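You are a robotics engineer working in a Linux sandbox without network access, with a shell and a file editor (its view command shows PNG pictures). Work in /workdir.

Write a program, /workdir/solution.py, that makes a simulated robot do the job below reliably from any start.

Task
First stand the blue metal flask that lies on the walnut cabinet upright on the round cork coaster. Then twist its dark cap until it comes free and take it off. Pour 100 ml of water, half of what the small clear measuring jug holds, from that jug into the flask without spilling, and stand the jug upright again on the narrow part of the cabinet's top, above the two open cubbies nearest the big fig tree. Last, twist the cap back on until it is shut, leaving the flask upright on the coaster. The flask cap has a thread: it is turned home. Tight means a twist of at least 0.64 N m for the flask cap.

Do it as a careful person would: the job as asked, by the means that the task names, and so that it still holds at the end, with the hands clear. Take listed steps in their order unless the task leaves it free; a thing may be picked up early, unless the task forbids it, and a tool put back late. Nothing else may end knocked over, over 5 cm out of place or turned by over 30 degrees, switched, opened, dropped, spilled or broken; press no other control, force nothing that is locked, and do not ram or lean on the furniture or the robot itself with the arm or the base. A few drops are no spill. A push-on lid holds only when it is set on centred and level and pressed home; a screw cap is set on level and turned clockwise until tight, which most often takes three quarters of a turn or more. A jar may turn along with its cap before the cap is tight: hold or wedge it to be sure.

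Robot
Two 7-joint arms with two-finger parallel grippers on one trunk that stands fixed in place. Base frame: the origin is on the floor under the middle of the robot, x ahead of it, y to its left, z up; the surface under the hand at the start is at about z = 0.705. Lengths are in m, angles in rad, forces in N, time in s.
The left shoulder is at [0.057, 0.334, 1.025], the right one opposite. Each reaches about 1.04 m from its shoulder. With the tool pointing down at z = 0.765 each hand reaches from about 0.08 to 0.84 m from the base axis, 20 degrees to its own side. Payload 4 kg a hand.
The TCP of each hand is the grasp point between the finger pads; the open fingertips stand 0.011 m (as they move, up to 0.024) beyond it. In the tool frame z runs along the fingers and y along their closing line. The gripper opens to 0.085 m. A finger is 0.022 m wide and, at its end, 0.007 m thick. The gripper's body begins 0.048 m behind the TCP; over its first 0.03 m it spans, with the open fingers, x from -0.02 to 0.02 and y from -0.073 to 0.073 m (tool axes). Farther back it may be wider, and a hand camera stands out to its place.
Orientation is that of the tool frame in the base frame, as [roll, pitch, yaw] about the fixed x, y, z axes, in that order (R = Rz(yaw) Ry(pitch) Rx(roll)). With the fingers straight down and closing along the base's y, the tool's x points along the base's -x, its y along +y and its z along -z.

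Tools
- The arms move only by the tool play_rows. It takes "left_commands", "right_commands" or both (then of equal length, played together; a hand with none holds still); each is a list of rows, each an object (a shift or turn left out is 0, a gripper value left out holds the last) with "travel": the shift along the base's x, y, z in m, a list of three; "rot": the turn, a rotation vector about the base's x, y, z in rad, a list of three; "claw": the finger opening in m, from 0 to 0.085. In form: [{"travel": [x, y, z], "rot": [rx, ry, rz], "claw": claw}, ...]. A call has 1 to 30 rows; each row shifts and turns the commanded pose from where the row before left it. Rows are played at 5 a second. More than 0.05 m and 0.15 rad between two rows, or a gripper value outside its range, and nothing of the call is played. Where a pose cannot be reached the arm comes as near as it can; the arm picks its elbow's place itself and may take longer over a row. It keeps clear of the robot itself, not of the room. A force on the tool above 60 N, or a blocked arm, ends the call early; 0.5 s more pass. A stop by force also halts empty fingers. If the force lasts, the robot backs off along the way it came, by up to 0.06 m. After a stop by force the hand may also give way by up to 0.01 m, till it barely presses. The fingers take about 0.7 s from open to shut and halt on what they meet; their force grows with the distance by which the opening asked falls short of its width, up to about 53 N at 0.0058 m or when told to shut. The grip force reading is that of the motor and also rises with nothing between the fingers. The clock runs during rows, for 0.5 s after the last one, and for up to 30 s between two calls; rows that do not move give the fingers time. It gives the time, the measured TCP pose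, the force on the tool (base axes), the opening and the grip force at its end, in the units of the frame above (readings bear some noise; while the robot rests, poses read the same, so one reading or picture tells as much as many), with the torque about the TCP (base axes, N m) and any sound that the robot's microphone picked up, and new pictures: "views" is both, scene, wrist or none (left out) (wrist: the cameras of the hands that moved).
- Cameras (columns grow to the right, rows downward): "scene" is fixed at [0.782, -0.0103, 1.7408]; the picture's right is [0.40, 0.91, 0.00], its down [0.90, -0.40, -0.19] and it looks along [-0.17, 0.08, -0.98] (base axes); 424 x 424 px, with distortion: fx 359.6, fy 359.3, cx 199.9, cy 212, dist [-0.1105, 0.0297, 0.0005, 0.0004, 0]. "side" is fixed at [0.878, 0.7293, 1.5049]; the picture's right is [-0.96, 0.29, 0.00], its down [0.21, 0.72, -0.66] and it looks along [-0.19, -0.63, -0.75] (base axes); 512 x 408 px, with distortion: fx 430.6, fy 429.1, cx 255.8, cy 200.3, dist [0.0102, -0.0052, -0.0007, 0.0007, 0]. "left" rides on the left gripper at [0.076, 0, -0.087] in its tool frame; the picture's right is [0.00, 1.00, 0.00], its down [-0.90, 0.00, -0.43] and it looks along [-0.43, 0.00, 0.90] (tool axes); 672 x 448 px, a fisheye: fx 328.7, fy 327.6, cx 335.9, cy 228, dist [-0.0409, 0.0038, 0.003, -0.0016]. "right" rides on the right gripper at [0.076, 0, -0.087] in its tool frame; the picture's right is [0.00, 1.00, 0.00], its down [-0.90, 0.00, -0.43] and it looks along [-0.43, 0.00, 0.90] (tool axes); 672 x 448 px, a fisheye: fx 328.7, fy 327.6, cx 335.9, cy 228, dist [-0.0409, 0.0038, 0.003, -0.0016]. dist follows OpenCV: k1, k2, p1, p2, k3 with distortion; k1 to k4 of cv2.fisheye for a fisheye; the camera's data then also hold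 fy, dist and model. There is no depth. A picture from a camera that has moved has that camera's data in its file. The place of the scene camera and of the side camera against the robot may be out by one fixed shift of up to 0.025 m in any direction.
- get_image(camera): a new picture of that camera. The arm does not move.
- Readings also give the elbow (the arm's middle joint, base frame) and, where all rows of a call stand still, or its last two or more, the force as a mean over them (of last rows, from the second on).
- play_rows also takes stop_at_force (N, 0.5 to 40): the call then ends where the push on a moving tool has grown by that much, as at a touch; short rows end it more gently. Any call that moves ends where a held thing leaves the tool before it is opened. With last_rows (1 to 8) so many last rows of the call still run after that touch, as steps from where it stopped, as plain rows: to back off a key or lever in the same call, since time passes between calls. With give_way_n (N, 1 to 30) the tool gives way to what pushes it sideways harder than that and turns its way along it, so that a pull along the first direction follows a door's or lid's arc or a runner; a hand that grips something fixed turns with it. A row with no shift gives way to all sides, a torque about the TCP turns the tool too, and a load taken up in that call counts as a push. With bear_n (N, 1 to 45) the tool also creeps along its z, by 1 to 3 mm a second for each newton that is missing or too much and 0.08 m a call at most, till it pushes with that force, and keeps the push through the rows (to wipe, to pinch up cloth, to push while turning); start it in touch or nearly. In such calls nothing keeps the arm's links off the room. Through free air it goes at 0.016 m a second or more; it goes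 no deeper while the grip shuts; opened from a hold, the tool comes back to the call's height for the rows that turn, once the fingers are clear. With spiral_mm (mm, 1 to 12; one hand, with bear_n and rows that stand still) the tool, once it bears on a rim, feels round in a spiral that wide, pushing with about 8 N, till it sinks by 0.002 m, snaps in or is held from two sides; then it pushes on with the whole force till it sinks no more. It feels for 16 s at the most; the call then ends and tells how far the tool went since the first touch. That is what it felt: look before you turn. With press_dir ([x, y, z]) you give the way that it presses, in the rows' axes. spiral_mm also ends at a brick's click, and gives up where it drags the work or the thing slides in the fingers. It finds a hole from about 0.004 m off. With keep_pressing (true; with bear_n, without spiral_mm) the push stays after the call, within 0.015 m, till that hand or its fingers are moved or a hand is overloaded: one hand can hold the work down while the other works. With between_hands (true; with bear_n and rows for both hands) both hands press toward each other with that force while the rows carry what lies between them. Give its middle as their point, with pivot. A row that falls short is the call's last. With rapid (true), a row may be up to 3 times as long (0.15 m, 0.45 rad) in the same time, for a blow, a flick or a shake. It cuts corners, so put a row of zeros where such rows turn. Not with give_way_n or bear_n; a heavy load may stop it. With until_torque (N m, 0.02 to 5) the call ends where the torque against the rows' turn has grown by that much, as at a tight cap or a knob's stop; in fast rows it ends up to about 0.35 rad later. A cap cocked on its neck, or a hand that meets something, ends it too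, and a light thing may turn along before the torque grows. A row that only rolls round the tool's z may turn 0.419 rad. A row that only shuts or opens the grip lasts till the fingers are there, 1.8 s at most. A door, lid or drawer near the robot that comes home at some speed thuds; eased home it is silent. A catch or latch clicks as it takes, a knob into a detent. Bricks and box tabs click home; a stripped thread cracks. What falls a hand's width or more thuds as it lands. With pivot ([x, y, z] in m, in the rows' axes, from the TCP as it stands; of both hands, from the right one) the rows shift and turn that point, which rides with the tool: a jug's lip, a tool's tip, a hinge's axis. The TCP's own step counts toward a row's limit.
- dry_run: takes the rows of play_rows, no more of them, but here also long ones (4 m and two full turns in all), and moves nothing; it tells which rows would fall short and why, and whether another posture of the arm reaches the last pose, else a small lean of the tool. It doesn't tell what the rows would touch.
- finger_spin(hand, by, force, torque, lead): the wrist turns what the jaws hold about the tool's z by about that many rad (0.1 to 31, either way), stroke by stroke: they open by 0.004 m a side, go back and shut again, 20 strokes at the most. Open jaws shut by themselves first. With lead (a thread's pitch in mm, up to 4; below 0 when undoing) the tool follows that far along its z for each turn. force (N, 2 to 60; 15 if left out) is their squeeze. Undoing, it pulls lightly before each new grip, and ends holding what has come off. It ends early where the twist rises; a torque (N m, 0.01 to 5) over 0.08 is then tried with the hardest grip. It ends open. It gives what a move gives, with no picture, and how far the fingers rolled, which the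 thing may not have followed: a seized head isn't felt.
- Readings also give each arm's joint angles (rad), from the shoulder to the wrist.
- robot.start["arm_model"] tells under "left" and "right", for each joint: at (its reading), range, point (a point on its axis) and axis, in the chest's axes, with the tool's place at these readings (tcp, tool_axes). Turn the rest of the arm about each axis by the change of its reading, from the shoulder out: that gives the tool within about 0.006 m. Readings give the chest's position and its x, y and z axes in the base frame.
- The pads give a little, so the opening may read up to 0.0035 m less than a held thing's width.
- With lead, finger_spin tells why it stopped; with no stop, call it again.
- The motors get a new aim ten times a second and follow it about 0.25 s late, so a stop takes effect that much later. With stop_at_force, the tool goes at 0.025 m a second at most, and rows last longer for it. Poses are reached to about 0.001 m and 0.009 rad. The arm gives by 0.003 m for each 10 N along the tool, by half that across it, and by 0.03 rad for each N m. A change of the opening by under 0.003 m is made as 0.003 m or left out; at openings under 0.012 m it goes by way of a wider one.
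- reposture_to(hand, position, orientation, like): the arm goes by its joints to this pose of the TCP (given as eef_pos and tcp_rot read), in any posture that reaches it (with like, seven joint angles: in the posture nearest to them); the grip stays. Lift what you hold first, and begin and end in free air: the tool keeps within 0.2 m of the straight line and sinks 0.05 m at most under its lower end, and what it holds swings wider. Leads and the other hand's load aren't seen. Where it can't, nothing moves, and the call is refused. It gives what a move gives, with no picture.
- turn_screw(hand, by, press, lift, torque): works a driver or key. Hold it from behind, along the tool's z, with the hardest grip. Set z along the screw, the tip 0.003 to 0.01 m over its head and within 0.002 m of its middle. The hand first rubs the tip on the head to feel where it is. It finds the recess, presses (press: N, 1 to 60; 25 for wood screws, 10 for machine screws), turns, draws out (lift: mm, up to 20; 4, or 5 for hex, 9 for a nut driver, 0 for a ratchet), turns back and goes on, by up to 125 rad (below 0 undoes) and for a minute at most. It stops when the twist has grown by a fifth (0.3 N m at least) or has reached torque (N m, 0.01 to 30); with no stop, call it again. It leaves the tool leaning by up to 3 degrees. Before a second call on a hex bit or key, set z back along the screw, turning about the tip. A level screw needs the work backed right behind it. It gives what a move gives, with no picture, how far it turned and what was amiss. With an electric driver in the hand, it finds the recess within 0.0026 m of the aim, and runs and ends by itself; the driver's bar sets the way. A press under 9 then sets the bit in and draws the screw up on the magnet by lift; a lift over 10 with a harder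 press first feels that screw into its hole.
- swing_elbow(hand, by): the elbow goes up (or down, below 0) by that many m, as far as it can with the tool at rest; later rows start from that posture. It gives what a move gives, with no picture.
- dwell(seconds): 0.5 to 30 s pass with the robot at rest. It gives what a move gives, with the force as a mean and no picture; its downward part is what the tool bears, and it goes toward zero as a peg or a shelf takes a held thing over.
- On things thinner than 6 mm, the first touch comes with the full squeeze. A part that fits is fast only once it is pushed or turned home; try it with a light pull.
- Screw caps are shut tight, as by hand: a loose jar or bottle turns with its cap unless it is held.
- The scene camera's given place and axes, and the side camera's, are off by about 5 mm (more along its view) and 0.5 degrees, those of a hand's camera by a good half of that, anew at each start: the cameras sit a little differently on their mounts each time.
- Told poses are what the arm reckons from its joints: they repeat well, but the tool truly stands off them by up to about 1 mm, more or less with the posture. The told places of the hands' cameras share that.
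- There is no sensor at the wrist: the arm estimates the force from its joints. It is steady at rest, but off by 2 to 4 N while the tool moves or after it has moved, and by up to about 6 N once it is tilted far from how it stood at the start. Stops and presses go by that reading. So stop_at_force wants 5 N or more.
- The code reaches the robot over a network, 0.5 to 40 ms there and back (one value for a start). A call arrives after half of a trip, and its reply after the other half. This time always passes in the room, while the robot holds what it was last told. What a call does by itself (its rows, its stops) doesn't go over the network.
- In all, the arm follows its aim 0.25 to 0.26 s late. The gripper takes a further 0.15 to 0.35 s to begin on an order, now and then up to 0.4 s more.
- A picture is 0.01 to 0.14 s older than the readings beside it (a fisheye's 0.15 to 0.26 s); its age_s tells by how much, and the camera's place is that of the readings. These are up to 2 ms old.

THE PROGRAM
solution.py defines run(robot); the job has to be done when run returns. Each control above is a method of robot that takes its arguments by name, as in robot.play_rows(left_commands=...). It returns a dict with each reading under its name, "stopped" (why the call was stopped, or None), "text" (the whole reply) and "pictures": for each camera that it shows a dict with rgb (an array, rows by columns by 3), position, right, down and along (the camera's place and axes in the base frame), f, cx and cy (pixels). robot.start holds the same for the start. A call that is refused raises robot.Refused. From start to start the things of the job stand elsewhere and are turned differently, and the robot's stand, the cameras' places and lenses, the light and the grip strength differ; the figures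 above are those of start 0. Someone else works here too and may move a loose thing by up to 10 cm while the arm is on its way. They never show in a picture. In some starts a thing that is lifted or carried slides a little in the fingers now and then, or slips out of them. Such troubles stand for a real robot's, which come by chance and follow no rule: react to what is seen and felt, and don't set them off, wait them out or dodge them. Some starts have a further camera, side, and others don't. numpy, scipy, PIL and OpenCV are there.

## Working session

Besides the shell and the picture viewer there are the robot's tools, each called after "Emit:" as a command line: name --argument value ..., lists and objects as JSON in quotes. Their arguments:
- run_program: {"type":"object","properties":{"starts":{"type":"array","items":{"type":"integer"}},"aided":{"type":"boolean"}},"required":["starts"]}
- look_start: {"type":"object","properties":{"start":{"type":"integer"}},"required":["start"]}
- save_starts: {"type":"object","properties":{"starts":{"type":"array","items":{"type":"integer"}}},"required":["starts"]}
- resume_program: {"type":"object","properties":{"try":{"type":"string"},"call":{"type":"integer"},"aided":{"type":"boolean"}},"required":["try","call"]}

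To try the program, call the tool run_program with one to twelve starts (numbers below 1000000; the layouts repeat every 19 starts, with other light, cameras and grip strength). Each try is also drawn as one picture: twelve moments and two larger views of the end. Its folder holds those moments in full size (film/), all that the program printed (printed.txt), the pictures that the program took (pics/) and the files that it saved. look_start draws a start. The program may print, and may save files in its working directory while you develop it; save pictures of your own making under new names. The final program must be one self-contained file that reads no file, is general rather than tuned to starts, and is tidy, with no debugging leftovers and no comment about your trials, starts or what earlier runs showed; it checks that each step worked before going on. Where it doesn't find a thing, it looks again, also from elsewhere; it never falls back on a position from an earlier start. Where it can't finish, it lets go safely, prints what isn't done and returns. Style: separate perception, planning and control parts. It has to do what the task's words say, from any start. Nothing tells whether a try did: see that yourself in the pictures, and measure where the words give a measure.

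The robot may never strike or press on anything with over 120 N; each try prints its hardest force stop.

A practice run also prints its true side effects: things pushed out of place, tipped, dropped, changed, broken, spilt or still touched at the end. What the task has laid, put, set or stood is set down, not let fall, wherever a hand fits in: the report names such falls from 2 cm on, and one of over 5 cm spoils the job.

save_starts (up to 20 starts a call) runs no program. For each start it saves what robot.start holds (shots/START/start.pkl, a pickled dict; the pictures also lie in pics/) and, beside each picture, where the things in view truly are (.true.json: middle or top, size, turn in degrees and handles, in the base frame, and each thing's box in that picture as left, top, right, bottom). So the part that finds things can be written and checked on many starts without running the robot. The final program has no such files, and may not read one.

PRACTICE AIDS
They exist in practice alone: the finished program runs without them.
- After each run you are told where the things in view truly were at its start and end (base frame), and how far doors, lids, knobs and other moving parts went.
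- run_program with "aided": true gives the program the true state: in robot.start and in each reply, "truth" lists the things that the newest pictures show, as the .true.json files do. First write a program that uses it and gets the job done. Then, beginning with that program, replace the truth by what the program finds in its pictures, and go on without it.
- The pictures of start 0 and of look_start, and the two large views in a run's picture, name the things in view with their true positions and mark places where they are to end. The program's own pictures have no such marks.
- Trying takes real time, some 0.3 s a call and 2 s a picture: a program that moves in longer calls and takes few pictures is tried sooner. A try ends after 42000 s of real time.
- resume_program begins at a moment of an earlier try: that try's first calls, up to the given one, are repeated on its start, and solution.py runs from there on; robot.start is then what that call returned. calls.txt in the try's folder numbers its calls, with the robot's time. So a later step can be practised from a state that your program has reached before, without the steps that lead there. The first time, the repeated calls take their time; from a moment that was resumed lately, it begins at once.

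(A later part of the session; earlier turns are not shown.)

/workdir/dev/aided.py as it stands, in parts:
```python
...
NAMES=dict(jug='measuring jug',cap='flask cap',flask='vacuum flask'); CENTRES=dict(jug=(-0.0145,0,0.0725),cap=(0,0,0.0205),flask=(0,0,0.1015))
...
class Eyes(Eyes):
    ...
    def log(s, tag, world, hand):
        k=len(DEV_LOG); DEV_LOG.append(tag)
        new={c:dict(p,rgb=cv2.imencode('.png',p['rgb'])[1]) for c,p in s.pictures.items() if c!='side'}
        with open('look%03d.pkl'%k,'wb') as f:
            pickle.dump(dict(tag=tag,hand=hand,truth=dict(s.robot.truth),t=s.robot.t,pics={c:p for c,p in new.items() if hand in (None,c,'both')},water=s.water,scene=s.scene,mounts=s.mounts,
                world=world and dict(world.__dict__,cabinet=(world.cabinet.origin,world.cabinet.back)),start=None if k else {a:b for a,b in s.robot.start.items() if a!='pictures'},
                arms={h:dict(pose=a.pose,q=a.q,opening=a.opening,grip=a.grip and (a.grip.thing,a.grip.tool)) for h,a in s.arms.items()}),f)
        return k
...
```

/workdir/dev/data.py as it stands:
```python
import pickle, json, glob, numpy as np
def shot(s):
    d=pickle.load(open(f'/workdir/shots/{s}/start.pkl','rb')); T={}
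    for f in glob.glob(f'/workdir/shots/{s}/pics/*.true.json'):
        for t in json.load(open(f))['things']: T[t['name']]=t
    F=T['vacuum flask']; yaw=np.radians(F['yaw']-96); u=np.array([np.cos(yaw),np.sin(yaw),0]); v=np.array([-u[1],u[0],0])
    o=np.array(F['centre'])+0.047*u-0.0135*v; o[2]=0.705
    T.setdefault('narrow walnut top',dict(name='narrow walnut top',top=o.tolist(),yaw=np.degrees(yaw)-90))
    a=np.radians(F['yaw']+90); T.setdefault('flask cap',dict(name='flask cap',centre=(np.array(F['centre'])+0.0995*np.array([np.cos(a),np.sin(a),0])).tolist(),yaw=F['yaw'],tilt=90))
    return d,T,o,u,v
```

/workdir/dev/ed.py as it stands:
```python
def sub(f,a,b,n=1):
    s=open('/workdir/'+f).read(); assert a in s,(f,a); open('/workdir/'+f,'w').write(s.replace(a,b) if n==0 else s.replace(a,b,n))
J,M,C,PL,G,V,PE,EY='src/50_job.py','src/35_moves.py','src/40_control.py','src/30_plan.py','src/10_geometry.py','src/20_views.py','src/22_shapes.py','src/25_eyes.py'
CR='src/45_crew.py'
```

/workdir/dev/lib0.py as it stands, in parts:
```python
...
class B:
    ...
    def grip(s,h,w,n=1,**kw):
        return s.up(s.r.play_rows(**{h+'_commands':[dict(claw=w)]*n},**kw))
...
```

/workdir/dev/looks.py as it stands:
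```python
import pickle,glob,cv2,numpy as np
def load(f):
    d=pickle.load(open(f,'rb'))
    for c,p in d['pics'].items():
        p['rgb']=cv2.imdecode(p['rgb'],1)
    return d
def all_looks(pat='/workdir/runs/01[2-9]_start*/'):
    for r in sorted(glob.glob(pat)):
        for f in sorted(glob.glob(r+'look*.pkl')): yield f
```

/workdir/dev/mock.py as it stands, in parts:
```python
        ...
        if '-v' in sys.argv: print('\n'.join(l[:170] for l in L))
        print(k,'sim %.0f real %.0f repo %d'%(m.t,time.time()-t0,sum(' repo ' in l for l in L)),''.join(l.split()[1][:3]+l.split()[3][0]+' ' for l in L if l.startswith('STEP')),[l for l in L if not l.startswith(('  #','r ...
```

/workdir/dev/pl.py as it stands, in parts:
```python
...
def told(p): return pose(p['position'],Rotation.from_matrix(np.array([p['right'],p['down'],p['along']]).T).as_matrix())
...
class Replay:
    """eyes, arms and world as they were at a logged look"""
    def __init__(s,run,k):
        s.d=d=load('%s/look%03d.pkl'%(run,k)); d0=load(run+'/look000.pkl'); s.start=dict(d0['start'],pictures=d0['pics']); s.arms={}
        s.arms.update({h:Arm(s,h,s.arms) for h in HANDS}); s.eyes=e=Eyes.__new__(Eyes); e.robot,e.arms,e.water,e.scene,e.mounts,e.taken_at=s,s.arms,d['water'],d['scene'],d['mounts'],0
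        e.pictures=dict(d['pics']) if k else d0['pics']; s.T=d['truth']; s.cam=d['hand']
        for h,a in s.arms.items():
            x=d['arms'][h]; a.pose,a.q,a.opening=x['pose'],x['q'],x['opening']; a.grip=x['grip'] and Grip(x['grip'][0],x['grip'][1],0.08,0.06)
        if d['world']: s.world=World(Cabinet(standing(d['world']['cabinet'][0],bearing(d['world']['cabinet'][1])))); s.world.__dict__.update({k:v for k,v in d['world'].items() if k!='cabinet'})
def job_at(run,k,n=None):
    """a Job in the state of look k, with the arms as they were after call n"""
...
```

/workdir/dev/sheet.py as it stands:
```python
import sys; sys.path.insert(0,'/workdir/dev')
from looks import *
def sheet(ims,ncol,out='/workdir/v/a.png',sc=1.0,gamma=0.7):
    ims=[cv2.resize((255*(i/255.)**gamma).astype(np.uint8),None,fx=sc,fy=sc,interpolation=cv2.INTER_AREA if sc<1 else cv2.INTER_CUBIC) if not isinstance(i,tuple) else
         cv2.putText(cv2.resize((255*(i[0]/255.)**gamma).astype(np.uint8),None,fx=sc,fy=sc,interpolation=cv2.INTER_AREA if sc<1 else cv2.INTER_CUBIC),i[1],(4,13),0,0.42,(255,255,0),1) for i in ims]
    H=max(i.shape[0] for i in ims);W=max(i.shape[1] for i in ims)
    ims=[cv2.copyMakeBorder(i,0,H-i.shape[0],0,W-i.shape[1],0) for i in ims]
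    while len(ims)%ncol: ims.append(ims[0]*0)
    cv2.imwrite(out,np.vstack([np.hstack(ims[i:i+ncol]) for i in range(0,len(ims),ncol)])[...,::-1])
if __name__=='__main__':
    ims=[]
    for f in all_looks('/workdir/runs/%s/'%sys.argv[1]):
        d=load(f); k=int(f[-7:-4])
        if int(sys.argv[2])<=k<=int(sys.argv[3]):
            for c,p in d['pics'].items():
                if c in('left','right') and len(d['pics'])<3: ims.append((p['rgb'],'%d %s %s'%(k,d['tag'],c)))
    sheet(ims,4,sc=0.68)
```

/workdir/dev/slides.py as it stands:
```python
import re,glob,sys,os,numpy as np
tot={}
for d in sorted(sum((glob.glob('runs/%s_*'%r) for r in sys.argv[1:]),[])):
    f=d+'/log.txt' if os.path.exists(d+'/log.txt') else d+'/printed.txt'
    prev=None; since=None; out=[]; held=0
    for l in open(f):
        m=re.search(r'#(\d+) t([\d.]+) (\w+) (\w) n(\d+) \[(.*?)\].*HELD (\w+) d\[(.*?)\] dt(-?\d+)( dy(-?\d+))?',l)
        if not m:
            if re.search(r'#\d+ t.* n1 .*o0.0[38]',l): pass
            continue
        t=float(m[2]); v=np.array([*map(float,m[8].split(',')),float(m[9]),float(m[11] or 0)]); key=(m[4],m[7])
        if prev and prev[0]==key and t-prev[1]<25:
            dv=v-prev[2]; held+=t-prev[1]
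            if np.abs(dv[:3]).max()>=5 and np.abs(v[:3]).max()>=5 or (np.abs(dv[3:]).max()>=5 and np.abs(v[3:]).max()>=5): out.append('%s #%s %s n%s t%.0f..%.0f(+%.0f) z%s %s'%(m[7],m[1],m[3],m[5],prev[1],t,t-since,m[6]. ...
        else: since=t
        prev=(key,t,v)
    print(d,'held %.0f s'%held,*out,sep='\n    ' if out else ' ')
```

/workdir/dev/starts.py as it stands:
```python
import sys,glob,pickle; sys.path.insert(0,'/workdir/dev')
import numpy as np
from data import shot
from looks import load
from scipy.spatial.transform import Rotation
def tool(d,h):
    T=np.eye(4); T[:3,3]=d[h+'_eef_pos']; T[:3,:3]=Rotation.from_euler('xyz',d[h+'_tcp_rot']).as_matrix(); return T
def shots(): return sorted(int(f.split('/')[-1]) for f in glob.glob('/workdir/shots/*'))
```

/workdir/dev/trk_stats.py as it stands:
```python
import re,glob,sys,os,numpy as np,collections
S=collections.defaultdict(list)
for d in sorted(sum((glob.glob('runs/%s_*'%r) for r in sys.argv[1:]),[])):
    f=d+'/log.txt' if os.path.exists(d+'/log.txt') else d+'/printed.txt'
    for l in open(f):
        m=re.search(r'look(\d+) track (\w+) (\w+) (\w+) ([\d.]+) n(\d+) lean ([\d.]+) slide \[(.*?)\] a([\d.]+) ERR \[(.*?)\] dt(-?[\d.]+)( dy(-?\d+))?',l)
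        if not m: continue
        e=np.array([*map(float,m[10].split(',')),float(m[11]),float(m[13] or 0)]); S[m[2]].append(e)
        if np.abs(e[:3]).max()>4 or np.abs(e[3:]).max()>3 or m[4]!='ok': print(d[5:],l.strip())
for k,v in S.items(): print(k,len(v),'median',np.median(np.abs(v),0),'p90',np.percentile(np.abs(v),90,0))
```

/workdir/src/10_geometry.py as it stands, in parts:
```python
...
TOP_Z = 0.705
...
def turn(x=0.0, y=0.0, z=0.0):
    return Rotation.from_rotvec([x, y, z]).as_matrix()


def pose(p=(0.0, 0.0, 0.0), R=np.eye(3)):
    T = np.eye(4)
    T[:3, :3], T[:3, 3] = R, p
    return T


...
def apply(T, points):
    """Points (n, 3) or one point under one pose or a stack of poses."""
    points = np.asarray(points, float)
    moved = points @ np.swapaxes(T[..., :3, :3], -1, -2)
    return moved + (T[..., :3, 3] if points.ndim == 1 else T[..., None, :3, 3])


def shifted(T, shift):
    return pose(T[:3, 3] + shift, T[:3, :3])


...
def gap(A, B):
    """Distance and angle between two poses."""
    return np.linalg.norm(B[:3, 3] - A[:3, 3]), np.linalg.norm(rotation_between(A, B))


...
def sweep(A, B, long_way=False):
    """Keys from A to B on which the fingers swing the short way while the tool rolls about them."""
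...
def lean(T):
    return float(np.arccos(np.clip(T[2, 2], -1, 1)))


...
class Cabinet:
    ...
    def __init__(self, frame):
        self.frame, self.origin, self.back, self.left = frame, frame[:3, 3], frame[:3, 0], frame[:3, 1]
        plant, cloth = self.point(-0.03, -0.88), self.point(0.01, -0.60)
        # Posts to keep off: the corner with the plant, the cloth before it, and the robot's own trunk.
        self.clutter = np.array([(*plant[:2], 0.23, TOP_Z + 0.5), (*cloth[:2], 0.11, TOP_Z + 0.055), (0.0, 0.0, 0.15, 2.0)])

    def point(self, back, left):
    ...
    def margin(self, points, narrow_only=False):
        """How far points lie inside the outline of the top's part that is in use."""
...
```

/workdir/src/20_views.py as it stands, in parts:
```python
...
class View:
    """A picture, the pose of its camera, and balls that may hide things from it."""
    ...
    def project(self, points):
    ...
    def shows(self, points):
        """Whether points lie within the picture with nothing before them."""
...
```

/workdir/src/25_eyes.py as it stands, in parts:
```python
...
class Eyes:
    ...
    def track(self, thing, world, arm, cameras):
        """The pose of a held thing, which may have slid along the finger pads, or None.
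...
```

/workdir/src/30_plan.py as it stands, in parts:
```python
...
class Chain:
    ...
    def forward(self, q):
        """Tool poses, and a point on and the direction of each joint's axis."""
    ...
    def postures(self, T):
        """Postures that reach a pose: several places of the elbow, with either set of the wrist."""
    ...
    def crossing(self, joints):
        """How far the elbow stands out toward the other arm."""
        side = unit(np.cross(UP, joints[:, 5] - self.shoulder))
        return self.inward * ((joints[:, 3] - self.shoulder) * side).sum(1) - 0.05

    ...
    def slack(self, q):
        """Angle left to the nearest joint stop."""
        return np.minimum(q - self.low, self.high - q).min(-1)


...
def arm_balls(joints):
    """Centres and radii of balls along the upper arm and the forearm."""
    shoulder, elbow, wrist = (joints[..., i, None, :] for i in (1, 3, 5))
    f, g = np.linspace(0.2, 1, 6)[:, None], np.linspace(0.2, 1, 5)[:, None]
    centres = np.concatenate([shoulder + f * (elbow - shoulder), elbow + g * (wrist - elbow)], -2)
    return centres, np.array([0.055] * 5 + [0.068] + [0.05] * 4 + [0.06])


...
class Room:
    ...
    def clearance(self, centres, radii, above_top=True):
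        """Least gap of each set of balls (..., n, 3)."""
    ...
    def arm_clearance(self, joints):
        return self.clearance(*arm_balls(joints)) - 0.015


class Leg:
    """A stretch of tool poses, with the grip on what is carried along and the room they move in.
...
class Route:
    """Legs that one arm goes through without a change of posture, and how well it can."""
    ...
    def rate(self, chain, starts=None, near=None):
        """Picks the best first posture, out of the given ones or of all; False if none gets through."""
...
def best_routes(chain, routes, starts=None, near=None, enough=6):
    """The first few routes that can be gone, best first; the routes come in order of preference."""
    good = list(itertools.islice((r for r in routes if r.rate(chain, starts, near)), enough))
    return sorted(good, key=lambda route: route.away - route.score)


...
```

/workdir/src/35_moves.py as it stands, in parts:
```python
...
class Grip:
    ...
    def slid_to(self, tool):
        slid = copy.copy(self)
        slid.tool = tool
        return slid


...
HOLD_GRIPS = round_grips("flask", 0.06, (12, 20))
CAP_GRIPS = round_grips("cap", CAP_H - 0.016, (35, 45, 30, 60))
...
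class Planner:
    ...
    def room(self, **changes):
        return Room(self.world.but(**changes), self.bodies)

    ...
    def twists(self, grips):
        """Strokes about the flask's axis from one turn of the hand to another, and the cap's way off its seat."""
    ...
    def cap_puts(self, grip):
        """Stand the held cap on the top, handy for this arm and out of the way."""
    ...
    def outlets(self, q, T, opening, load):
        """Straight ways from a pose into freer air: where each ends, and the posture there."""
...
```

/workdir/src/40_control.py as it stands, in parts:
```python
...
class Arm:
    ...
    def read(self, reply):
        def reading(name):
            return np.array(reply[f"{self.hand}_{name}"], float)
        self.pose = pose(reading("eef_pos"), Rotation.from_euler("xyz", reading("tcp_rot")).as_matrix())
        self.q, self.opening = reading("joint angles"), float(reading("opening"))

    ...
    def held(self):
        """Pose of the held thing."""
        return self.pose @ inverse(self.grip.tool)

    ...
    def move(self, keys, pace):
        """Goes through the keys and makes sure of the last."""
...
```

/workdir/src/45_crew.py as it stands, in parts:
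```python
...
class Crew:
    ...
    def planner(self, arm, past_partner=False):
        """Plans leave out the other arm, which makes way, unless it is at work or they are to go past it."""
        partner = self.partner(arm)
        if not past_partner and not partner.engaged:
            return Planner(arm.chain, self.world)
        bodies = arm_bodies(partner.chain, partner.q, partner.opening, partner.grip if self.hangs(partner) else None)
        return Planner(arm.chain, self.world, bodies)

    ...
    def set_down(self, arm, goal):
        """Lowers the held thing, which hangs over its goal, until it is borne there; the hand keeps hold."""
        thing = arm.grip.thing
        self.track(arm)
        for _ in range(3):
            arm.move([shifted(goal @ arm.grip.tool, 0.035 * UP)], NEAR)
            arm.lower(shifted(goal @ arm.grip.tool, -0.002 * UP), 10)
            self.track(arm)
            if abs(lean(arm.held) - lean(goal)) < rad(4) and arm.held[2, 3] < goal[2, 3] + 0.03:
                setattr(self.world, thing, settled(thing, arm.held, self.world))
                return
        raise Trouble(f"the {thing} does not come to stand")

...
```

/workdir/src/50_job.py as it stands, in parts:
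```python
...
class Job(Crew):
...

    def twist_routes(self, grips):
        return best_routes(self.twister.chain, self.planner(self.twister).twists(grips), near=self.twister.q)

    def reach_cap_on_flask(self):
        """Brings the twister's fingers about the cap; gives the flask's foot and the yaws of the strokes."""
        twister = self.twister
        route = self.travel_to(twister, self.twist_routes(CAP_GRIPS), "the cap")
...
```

```bash
cd /workdir && cat > /tmp/t.py <<'E'
import sys; sys.path.insert(0,'/workdir/dev')
from pl import *
j=job_at('runs/020_start69',37,95); j.worker,j.twister=j.arms['left'],j.arms['right']; t=j.twister; j.worker.engaged=j.worker.grip=HOLD_GRIPS[0]
p=j.planner(t,True); room=p.room(); T,J,_=t.chain.forward(t.q[None]); print(J[0,[1,3,5]],room.arm_clearance(J),t.chain.crossing(J),t.chain.slack(t.q), room.posts)
c,r=arm_balls(J[0]); print([round(float(room.clearance(c[i:i+1],r[i:i+1])),3) for i in range(len(c))])
g=min(CAP_GRIPS,key=lambda g:gap(g.tool,t.grip.tool)[1]); t.grip=t.engaged=g
R=best_routes(t.chain,j.planner(t).cap_puts(g),near=t.q); r=R[0]
A=list(p.outlets(t.q,t.aim,t.opening,g))[2][0]
whole=Route([Leg([t.aim,*sweep(A,r.start),r.start],room,t.opening,g,escape=True),*r.legs],r.cost); print(whole.rate(t.chain,t.q),whole.score); print(whole.postures[::2].round(2)); J=t.chain.forward(whole.postures)[1]; print(room.arm_clearance(J).round(3),t.chain.crossing(J).round(2))
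E
python3 /tmp/t.py
```

```text
[[ 0.0654 -0.3311  1.0247]
 [ 0.1282 -0.0577  1.3384]
 [ 0.3617  0.0807  1.1795]] [-0.0924] [0.0563] 0.9707300000000001 [[ 1.1617  0.0856  0.23    1.205 ]
 [ 0.9909  0.311   0.11    0.76  ]
 [ 0.      0.      0.15    2.    ]
 [ 0.668  -0.0159  0.033   0.8845]
 [ 0.668  -0.0159  0.0272  0.9072]
 [ 0.6145  0.5081  0.0583  0.85  ]
 [ 0.6251  0.4643  0.027   0.85  ]
 [ 0.5981  0.5761  0.013   0.842 ]
 [ 0.5936  0.5946  0.014   0.842 ]]
[0.082, 0.044, 0.008, -0.024, -0.049, -0.077, -0.023, 0.022, 0.069, 0.119, 0.152]
True -0.7419914594957682
[[ 1.35  0.72  0.7   1.56  0.42  0.69 -1.45]
 [ 1.38  0.65  0.71  1.57  0.44  0.74 -1.43]
 [ 1.44  0.51  0.74  1.57  0.47  0.87 -1.38]
 [ 1.51  0.39  0.76  1.52  0.5   1.02 -1.34]
 [ 1.57  0.29  0.77  1.45  0.54  1.19 -1.29]
 [ 1.49  0.3   0.77  1.55  0.52  1.   -1.23]
 [ 1.38  0.33  0.75  1.64  0.49  0.8  -1.15]
 [ 1.25  0.38  0.71  1.7   0.45  0.61 -1.06]
 [ 1.11  0.44  0.64  1.74  0.4   0.43 -0.95]
 [ 0.94  0.51  0.54  1.76  0.37  0.27 -0.84]
 [ 0.77  0.58  0.42  1.75  0.36  0.14 -0.75]
 [ 0.61  0.67  0.3   1.72  0.39  0.03 -0.67]
 [ 0.47  0.77  0.2   1.66  0.44 -0.06 -0.62]
 [ 0.34  0.88  0.1   1.57  0.52 -0.11 -0.57]
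 [ 0.34  0.88  0.1   1.57  0.52 -0.11 -0.57]
 [ 0.4   1.02  0.2   1.57  0.46 -0.25 -0.57]
 [ 0.42  1.09  0.23  1.56  0.42 -0.31 -0.57]
 [ 0.45  0.94  0.26  1.76  0.42 -0.36 -0.55]]
[-0.092 -0.092 -0.093 -0.088 -0.079 -0.066 -0.05  -0.033 -0.025 -0.016 -0.016 -0.017 -0.019 -0.019 -0.018 -0.015 -0.008  0.003  0.017  0.035  0.056  0.078  0.09   0.1    0.107  0.113  0.117  0.117  0.117  0.115  0.11
  0.1    0.1    0.11   0.109  0.108] [ 0.06  0.06  0.05  0.05  0.04  0.03  0.03  0.02  0.01  0.01  0.01  0.01  0.02  0.02  0.02  0.02  0.02  0.02  0.02  0.01  0.01  0.   -0.   -0.01 -0.02 -0.03 -0.04 -0.04 -0.04 -0.02 -0.01 -0.   -0.   -0.    0.    0.  ]
```

```bash
cd /workdir && cat > /tmp/t.py <<'E'
import sys; sys.path.insert(0,'/workdir/dev')
from pl import *
ims=[]
for k in range(20):
    d=shot(k)[0]
    for c in ('side','scene'):
        if c not in d['pictures']: continue
        p=d['pictures'][c]; v=View(p,told(p)); P=np.array([(0,0,z) for z in np.arange(0.8,1.6,0.1)])
        if v.shows(P)[3]:
            im=p['rgb'].copy()
            for q,z in zip(v.project(P),P[:,2]): cv2.circle(im,tuple(q.astype(int)),2,(255,255,0),-1); cv2.putText(im,'%.1f'%z,tuple(q.astype(int)),0,0.35,(255,255,0))
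            ims.append((im,'%d %s'%(k,c)))
print(len(ims)); sheet(ims[:6],3,sc=0.9)
E
python3 /tmp/t.py
```

```text
1
```

View /workdir/v/a.png

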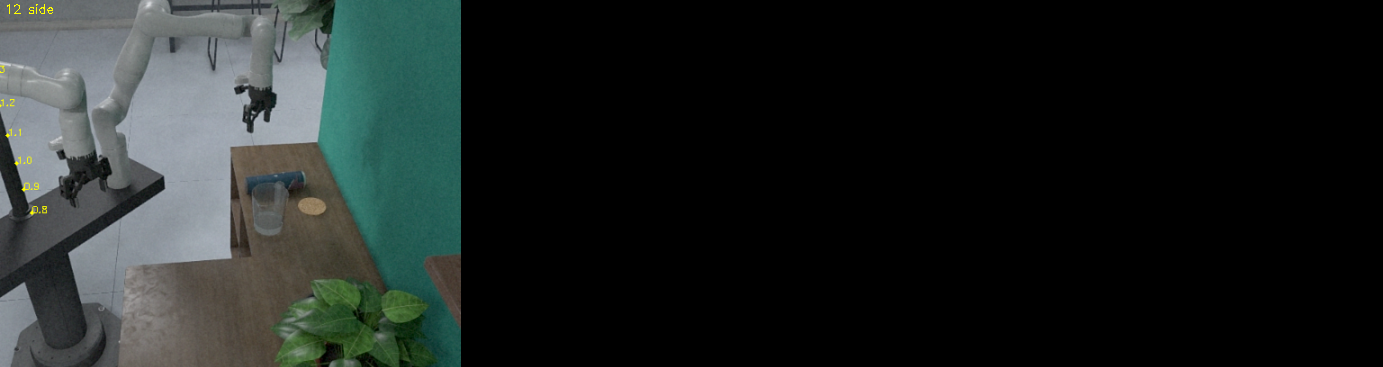

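```bash
cd /workdir && cat > /tmp/e4.py <<'E'
import sys; sys.path.insert(0,'/workdir/dev')
from ed import *
sub(G,"""        # Posts to keep off: the corner with the plant, the cloth before it, and the robot's own trunk.
        self.clutter = np.array([(*plant[:2], 0.23, TOP_Z + 0.5), (*cloth[:2], 0.11, TOP_Z + 0.055), (0.0, 0.0, 0.15, 2.0)])
""","""        # Posts to keep off: the corner with the plant, the cloth before it, and the robot's own mast.
        self.clutter = np.array([(*plant[:2], 0.23, TOP_Z + 0.5), (*cloth[:2], 0.11, TOP_Z + 0.055),
                                 (-0.03, 0.0, 0.07, 2.0)])
""")
sub(J,'''    def twist_routes(self, grips):
        return best_routes(self.twister.chain, self.planner(self.twister).twists(grips), near=self.twister.q)
''','''    def twist_routes(self, grips):
        """The worker never stands quite as it was planned, and may use up some of the margin."""
        planner = self.planner(self.twister)
        planner.bodies = planner.bodies - [0, 0, 0, 0.008]
        return best_routes(self.twister.chain, planner.twists(grips), near=self.twister.q)
''')
E
python3 /tmp/e4.py; cat dev/mocks.sh
cd dev; for p in 0 1; do OMP_NUM_THREADS=1 python3 - $p <<'E' > /tmp/o$p.txt 2>&1 &
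import sys; sys.path.insert(0,'/workdir/dev')
from pl import *
import re
jobs=[(run,int(k)) for run in ('/workdir/runs/016_start69','/workdir/runs/020_start69') for k in re.findall(r'look(\d+) track flask',open(run+('/log.txt' if '020' in run else '/printed.txt')).read())]
rnd=np.random.default_rng(0)
for run,k in jobs[int(sys.argv[1])::2]:
    r=Replay(run,k); a=r.arms['left']; t=r.T[NAMES['flask']]
    if a.grip is None or a.grip.tool[2,3]>0.1: continue
    def err(P): return np.array([*(1000*(apply(P,CENTRES['flask'])-t['centre'])@P[:3,:3]),np.degrees(lean(P))-t['tilt']]).round().astype(int).tolist()
    out='%s %d'%(run[14:],k); g=HOLD_GRIPS[0]
    for trial in range(3):
        s=rnd.uniform(-1,1,3)*[0.0,0.01,0.2]*(trial>0)
        a.grip=g.slid_to(g.tool@pose((s[0],0,s[1]),turn(y=s[2])))
        r.eyes.track('flask',r.world,a,['left']); out+=' | %s %.2f'%(err(r.eyes.last.pose),r.eyes.last.score)
    print(out,flush=True)
E
done; wait; sort /tmp/o0.txt /tmp/o1.txt
```

```text
#!/bin/bash
# mocks.sh from to
export OMP_NUM_THREADS=1 OPENBLAS_NUM_THREADS=1; cd /workdir
python3 dev/mock.py $(seq $1 2 $2) > /tmp/s1.txt 2>&1 &
python3 dev/mock.py $(seq $(($1+1)) 2 $2) > /tmp/s2.txt 2>&1; wait
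cat /tmp/s1.txt /tmp/s2.txt | sort -n | cut -c1-${3:-330}
016_start69 24 | [0, 0, 0, 0] 0.62 | [0, 0, 1, 0] 0.59 | [0, 0, 1, 0] 0.61
016_start69 25 | [0, 0, 0, -1] 0.46 | [0, 0, 0, 1] 0.42 | [0, 0, 1, 0] 0.46
016_start69 34 | [0, 0, 0, 1] 0.56 | [0, 0, -1, 1] 0.54 | [0, 0, 1, 0] 0.57
016_start69 35 | [0, 1, 0, -1] 0.65 | [0, 1, -2, -1] 0.63 | [0, 1, 1, -1] 0.66
016_start69 59 | [1, 0, 0, 1] 0.50 | [0, 0, 0, 0] 0.50 | [1, 0, 0, 2] 0.50
016_start69 60 | [1, 1, 0, 0] 0.44 | [0, 1, 0, 1] 0.43 | [1, 1, 0, 0] 0.45
016_start69 67 | [0, 0, 0, 0] 0.46 | [1, 0, -1, 1] 0.41 | [0, 0, 0, 0] 0.48
016_start69 68 | [0, 0, 0, 1] 0.48 | [1, 0, -1, 2] 0.47 | [0, 0, 0, 1] 0.49
016_start69 69 | [1, 0, 0, 1] 0.47 | [1, 0, 1, 1] 0.47 | [1, 0, -1, 1] 0.45
016_start69 70 | [1, 0, 1, 0] 0.44 | [1, 0, 1, 0] 0.44 | [1, 0, 0, 0] 0.41
016_start69 71 | [0, 0, 1, 0] 0.42 | [-1, 0, 2, -1] 0.40 | [0, 0, 3, 1] 0.44
016_start69 72 | [1, 0, 0, 0] 0.42 | [0, 0, 1, -1] 0.41 | [1, 0, 3, 0] 0.44
016_start69 73 | [0, 0, 1, 0] 0.43 | [1, 0, 0, 0] 0.43 | [1, 0, 0, 0] 0.44
016_start69 74 | [1, 0, 1, -1] 0.44 | [1, 0, 0, -1] 0.43 | [1, 0, 0, -1] 0.43
016_start69 75 | [1, 0, 0, 0] 0.50 | [1, 0, 2, 0] 0.49 | [1, 0, 0, 1] 0.45
020_start69 34 | [0, 0, 0, 0] 0.60 | [0, 0, -1, 0] 0.61 | [0, 0, -1, 0] 0.63
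020_start69 35 | [1, 1, 0, -1] 0.44 | [0, 1, 2, 0] 0.38 | [1, 1, 0, -1] 0.43
020_start69 66 | [0, 0, 0, 1] 0.61 | [0, 0, 0, 0] 0.59 | [0, 0, -1, 1] 0.60
020_start69 67 | [1, 0, 0, 0] 0.40 | [1, 0, 0, 0] 0.40 | [0, 0, 0, 1] 0.37
020_start69 74 | [0, 0, 1, -1] 0.57 | [0, 0, 1, -1] 0.58 | [0, 0, 1, -1] 0.58
020_start69 75 | [0, 1, 0, 1] 0.54 | [0, 1, 1, 1] 0.48 | [0, 1, -1, 0] 0.51
020_start69 79 | [0, 0, 0, 1] 0.62 | [1, 0, 3, 1] 0.57 | [0, 0, 0, 1] 0.60
020_start69 80 | [0, 0, 0, 0] 0.41 | [1, 0, -1, 2] 0.41 | [0, 0, 0, 0] 0.41
020_start69 85 | [-1, 1, 0, 0] 0.55 | [0, 1, 2, 0] 0.58 | [-1, 1, 0, 1] 0.50
020_start69 86 | [1, 1, 0, 0] 0.55 | [1, 1, 2, 0] 0.55 | [1, 1, 0, 1] 0.54
020_start69 87 | [-1, 1, 0, 0] 0.54 | [-1, 1, 1, 1] 0.50 | [-1, 1, -1, -1] 0.54
```

```bash
cd /workdir && cat > /tmp/e5.py <<'E'
import sys; sys.path.insert(0,'/workdir/dev')
from ed import *
sub(CR,'''        """Lowers the held thing, which hangs over its goal, until it is borne there; the hand keeps hold."""
''','''        """Lowers the held thing, which hangs over its goal, until it is borne there; the hand keeps hold.

        A stop higher up than expected is believed only when it comes again on a new try.
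        """
''')
sub(CR,"        for _ in range(3):\n            arm.move([shifted(goal","        for leeway in (0.008, 0.04, 0.04):\n            arm.move([shifted(goal")
sub(CR,"arm.held[2, 3] < goal[2, 3] + 0.03:","arm.held[2, 3] < goal[2, 3] + leeway:")
sub('dev/mock.py',"print(k,'sim","J=m.P['jug'][:3,3]-m.cab.origin; print(k,'jug %.2f %.2f'%(J@m.cab.back,J@m.cab.left),'sim")
E
python3 /tmp/e5.py; ./dev/mocks.sh 0 18
```

```text
0 jug 0.05 -0.15 sim 390 real 41 repo 17 meaN shaN star oper pour pour shur Nonr  []
1 jug -0.10 0.05 sim 432 real 26 repo 11 meaN shaN star oper pour pour shur Nonr  []
2 jug -0.05 0.05 sim 363 real 35 repo 9 meaN shaN star oper pour shur Nonr  []
3 jug 0.05 0.00 sim 477 real 37 repo 15 meaN shaN star oper pour pour shur Nonr  []
4 jug 0.00 0.00 sim 414 real 30 repo 12 meaN shaN star oper pour shur Nonr  []
5 jug -0.05 0.05 sim 340 real 22 repo 7 meaN shaN star oper pour shur Nonr  []
6 jug 0.00 0.10 sim 491 real 20 repo 8 meaN shaN stal opel poul poul shul Nonl  []
7 jug -0.05 -0.00 sim 363 real 33 repo 9 meaN shaN star oper pour pour shur Nonr  []
8 jug 0.05 0.00 sim 428 real 56 repo 16 meaN shaN star oper pour pour shur shar shur Nonr  ['Trouble: the right hand finds no way to the flask.']
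9 jug -0.05 0.10 sim 474 real 20 repo 13 meaN shaN star oper pour pour shur Nonr  []
10 jug 0.00 0.05 sim 494 real 19 repo 9 meaN shaN star oper pour pour shur Nonr  []
11 jug -0.10 0.05 sim 373 real 27 repo 12 meaN shaN star oper pour pour shur Nonr  []
12 jug 0.00 0.10 sim 415 real 60 repo 7 meaN shaN stal opel poul shul Nonl  []
13 jug 0.05 -0.20 sim 361 real 32 repo 11 meaN shaN star oper pour pour shur Nonr  []
14 jug 0.05 -0.20 sim 354 real 36 repo 10 meaN shaN star oper pour pour shur Nonr  []
15 jug 0.00 -0.05 sim 384 real 32 repo 12 meaN shaN star oper pour pour shur Nonr  []
16 jug 0.05 -0.15 sim 310 real 35 repo 7 meaN shaN star oper pour shur Nonr  []
17 jug -0.10 0.05 sim 373 real 26 repo 13 meaN shaN star oper pour pour shur Nonr  []
18 jug 0.05 -0.20 sim 307 real 30 repo 5 meaN shaN star oper pour shur Nonr  []
```

```bash
cd /workdir && diff -r src_bak9 src | grep -E "^(diff|>)" | cut -c1-150 | head -90; ls runs | tail -3
```

```text
diff -r src_bak9/00_head.py src/00_head.py
diff -r src_bak9/10_geometry.py src/10_geometry.py
> SPILL_X, HANDLE_X, HANDLE_SLANT = 0.0601, -0.095, 0.036
> POUR_READY, POUR_STEEPEST = rad(55), rad(82)
> def height_of(volume):
>     heights = np.linspace(JUG_FLOOR, JUG_H, 50)
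>     return float(np.interp(volume, volume_to(heights), heights))
> 
> 
> def tilt_keeping(volume):
>     tilts = np.linspace(POUR_STEEPEST, POUR_READY, 50)
>     return float(np.interp(volume, [volume_kept(tilt) for tilt in tilts], tilts))
> 
> 
>         # Posts to keep off: the corner with the plant, the cloth before it, and the robot's own mast.
>         self.clutter = np.array([(*plant[:2], 0.23, TOP_Z + 0.5), (*cloth[:2], 0.11, TOP_Z + 0.055),
>                                  (-0.03, 0.0, 0.07, 2.0)])
diff -r src_bak9/25_eyes.py src/25_eyes.py
> def clears_hand(thing, places, tool):
>     """Whether a held thing at these places keeps out of the hand's camera and palm."""
>     front = apply(tool, [(0.095, 0, -0.085), (0.065, 0, -0.085), (0.02, 0, -0.048), (-0.02, 0, -0.048)])
>     centres, radii = apply(places, SHAPES[thing][:, :3]), SHAPES[thing][:, 3:]
>     return (np.linalg.norm(centres[..., None, :] - front, axis=-1) > radii - 0.007).all((-2, -1))
> 
> 
>     STEP, MENISCUS = 0.01, 0.0011
>     FAINT, ENOUGH, SURE = 0.33, 0.46, 0.62
>         return volume_to(self.water - self.MENISCUS)
>         The cap shows little of its tilt, and a flask that is held low shows neither end; these are not measured.
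>         views, unslid = self.views(cameras, world, thing), arm.pose @ inverse(arm.grip.unslid.tool)
>         swing = 0.005 if thing == "cap" else 0.05
>         sink = FIXED if arm.grip.unslid in HOLD_GRIPS else 0.005
>         grid = nudged(arm.held, np.array([(0.005 * x, 0, sink * z, 0, swing * a, 0) for x, z, a in steps]), pads)
>         slid = self.likeliest(thing, world, views, grid[clears_hand(thing, grid, arm.pose)], 0.005)
>         spreads = (0.004, 0.001, 0.8 * sink, 0.003, swing, 0.03 if thing == "jug" else FIXED)
>         fits = [self.fit(thing, world, views, place, spreads, pads) for place in (arm.held, unslid, *slid)]
>         self.fits = fits
>         self.last = fit = max(fits, key=lambda fit: (clears_hand(thing, fit.pose, arm.pose), fit.evidence + 4 * (fit is fits[0])))
diff -r src_bak9/35_moves.py src/35_moves.py
> HOLD_GRIPS = round_grips("flask", 0.06, (12, 20))
>             yield Route([Leg([T], self.room(), opening)], (0.3 + 2 * abs(outward)) * abs(offset) + 0.2 * rank)
diff -r src_bak9/45_crew.py src/45_crew.py
>     def gauge(self):
>         """The water (ml) in the standing jug, once two low looks through its wall agree on it; else None."""
>         readings = []
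>         for outward in rad([0, 30, -30, 50]):
>             middle = apply(self.world.jug, 0.04 * UP)
>             lookers = (arm for arm in self.nearest(middle) if self.look_at(arm, middle, (0.23, 0.29), (24, 19), outward))
>             arm = next(lookers, None)
>             seen = arm and self.sees(arm.hand, "jug") and self.eyes.gauge(self.world, arm.hand)
>             if seen:
>                 earlier = min(readings, key=lambda reading: abs(reading - seen), default=np.inf)
>                 if abs(earlier - seen) < 6:
>                     return (earlier + seen) / 2
>                 readings.append(seen)
>         return None
> 
>     def take(self, arm, thing, plan):
>         """Lowers the held thing, which hangs over its goal, until it is borne there; the hand keeps hold.
> 
>         A stop higher up than expected is believed only when it comes again on a new try.
>         """
>         for leeway in (0.008, 0.04, 0.04):
>             arm.move([shifted(goal @ arm.grip.tool, 0.035 * UP)], NEAR)
>             if abs(lean(arm.held) - lean(goal)) < rad(4) and arm.held[2, 3] < goal[2, 3] + leeway:
diff -r src_bak9/50_job.py src/50_job.py
> POUR_ML, LEEWAY_ML, GAUGE_ML = 100.0, 12.0, 8.0
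>         self.filled, self.poured, self.pourings = None, 0.0, 0
>         if self.filled is None:
>             return self.measure_fill
>         return self.poured > POUR_ML - LEEWAY_ML or self.pourings > 2
>                 "pour 100 ml into it": abs(self.poured - POUR_ML) < LEEWAY_ML,
>         """The worker never stands quite as it was planned, and may use up some of the margin."""
>         planner = self.planner(self.twister)
>         planner.bodies = planner.bodies - [0, 0, 0, 0.008]
>         return best_routes(self.twister.chain, planner.twists(grips), near=self.twister.q)
>     def measure_fill(self):
>         """The jug is said to hold twice the amount to pour; a clearly different reading overrules that."""
>         self.filled = 2 * POUR_ML
>         seen = self.gauge()
>         if seen and abs(seen - self.filled) > GAUGE_ML:
>             self.filled = seen
> 
>         self.take(worker, "jug", lambda: ranked(self.planner(worker).pours(), 24))
>         to_keep = self.filled - POUR_ML
>         steepest, brim = tilt_keeping(to_keep), tilt_keeping(self.filled - self.poured) - rad(4)
>             self.poured, self.eyes.water = POUR_ML, height_of(to_keep)
>         left = self.gauge()
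>         if left:
>             self.poured = self.filled - left
020_start63
020_start66
020_start69
```

```bash
cd /workdir && ls && cat build.sh && wc -l src/*
```

```text
__pycache__
build.sh
crop.py
dev
lst.py
mont.py
pics
runs
shots
solution.py
src
src_bak6
src_bak7
src_bak8
src_bak9
start0
tile.py
v
#!/bin/bash
# build.sh [dev files..] : solution.py = src parts (+ dev parts)
cd /workdir; python3 - "$@" <<'P'
import sys,glob
parts=sorted(glob.glob('src/[0-9]*.py'))+sys.argv[1:]
open('solution.py','w').write('\n\n\n'.join(open(p).read().strip('\n') for p in parts).replace('Rotation\n\n\n#','Rotation\n\n#')+'\n')
P
python3 -m py_compile solution.py && wc -l solution.py
    13 src/00_head.py
   239 src/10_geometry.py
   160 src/20_views.py
   187 src/22_shapes.py
   247 src/25_eyes.py
   286 src/30_plan.py
   290 src/35_moves.py
   176 src/40_control.py
   208 src/45_crew.py
   424 src/50_job.py
  2230 total
```

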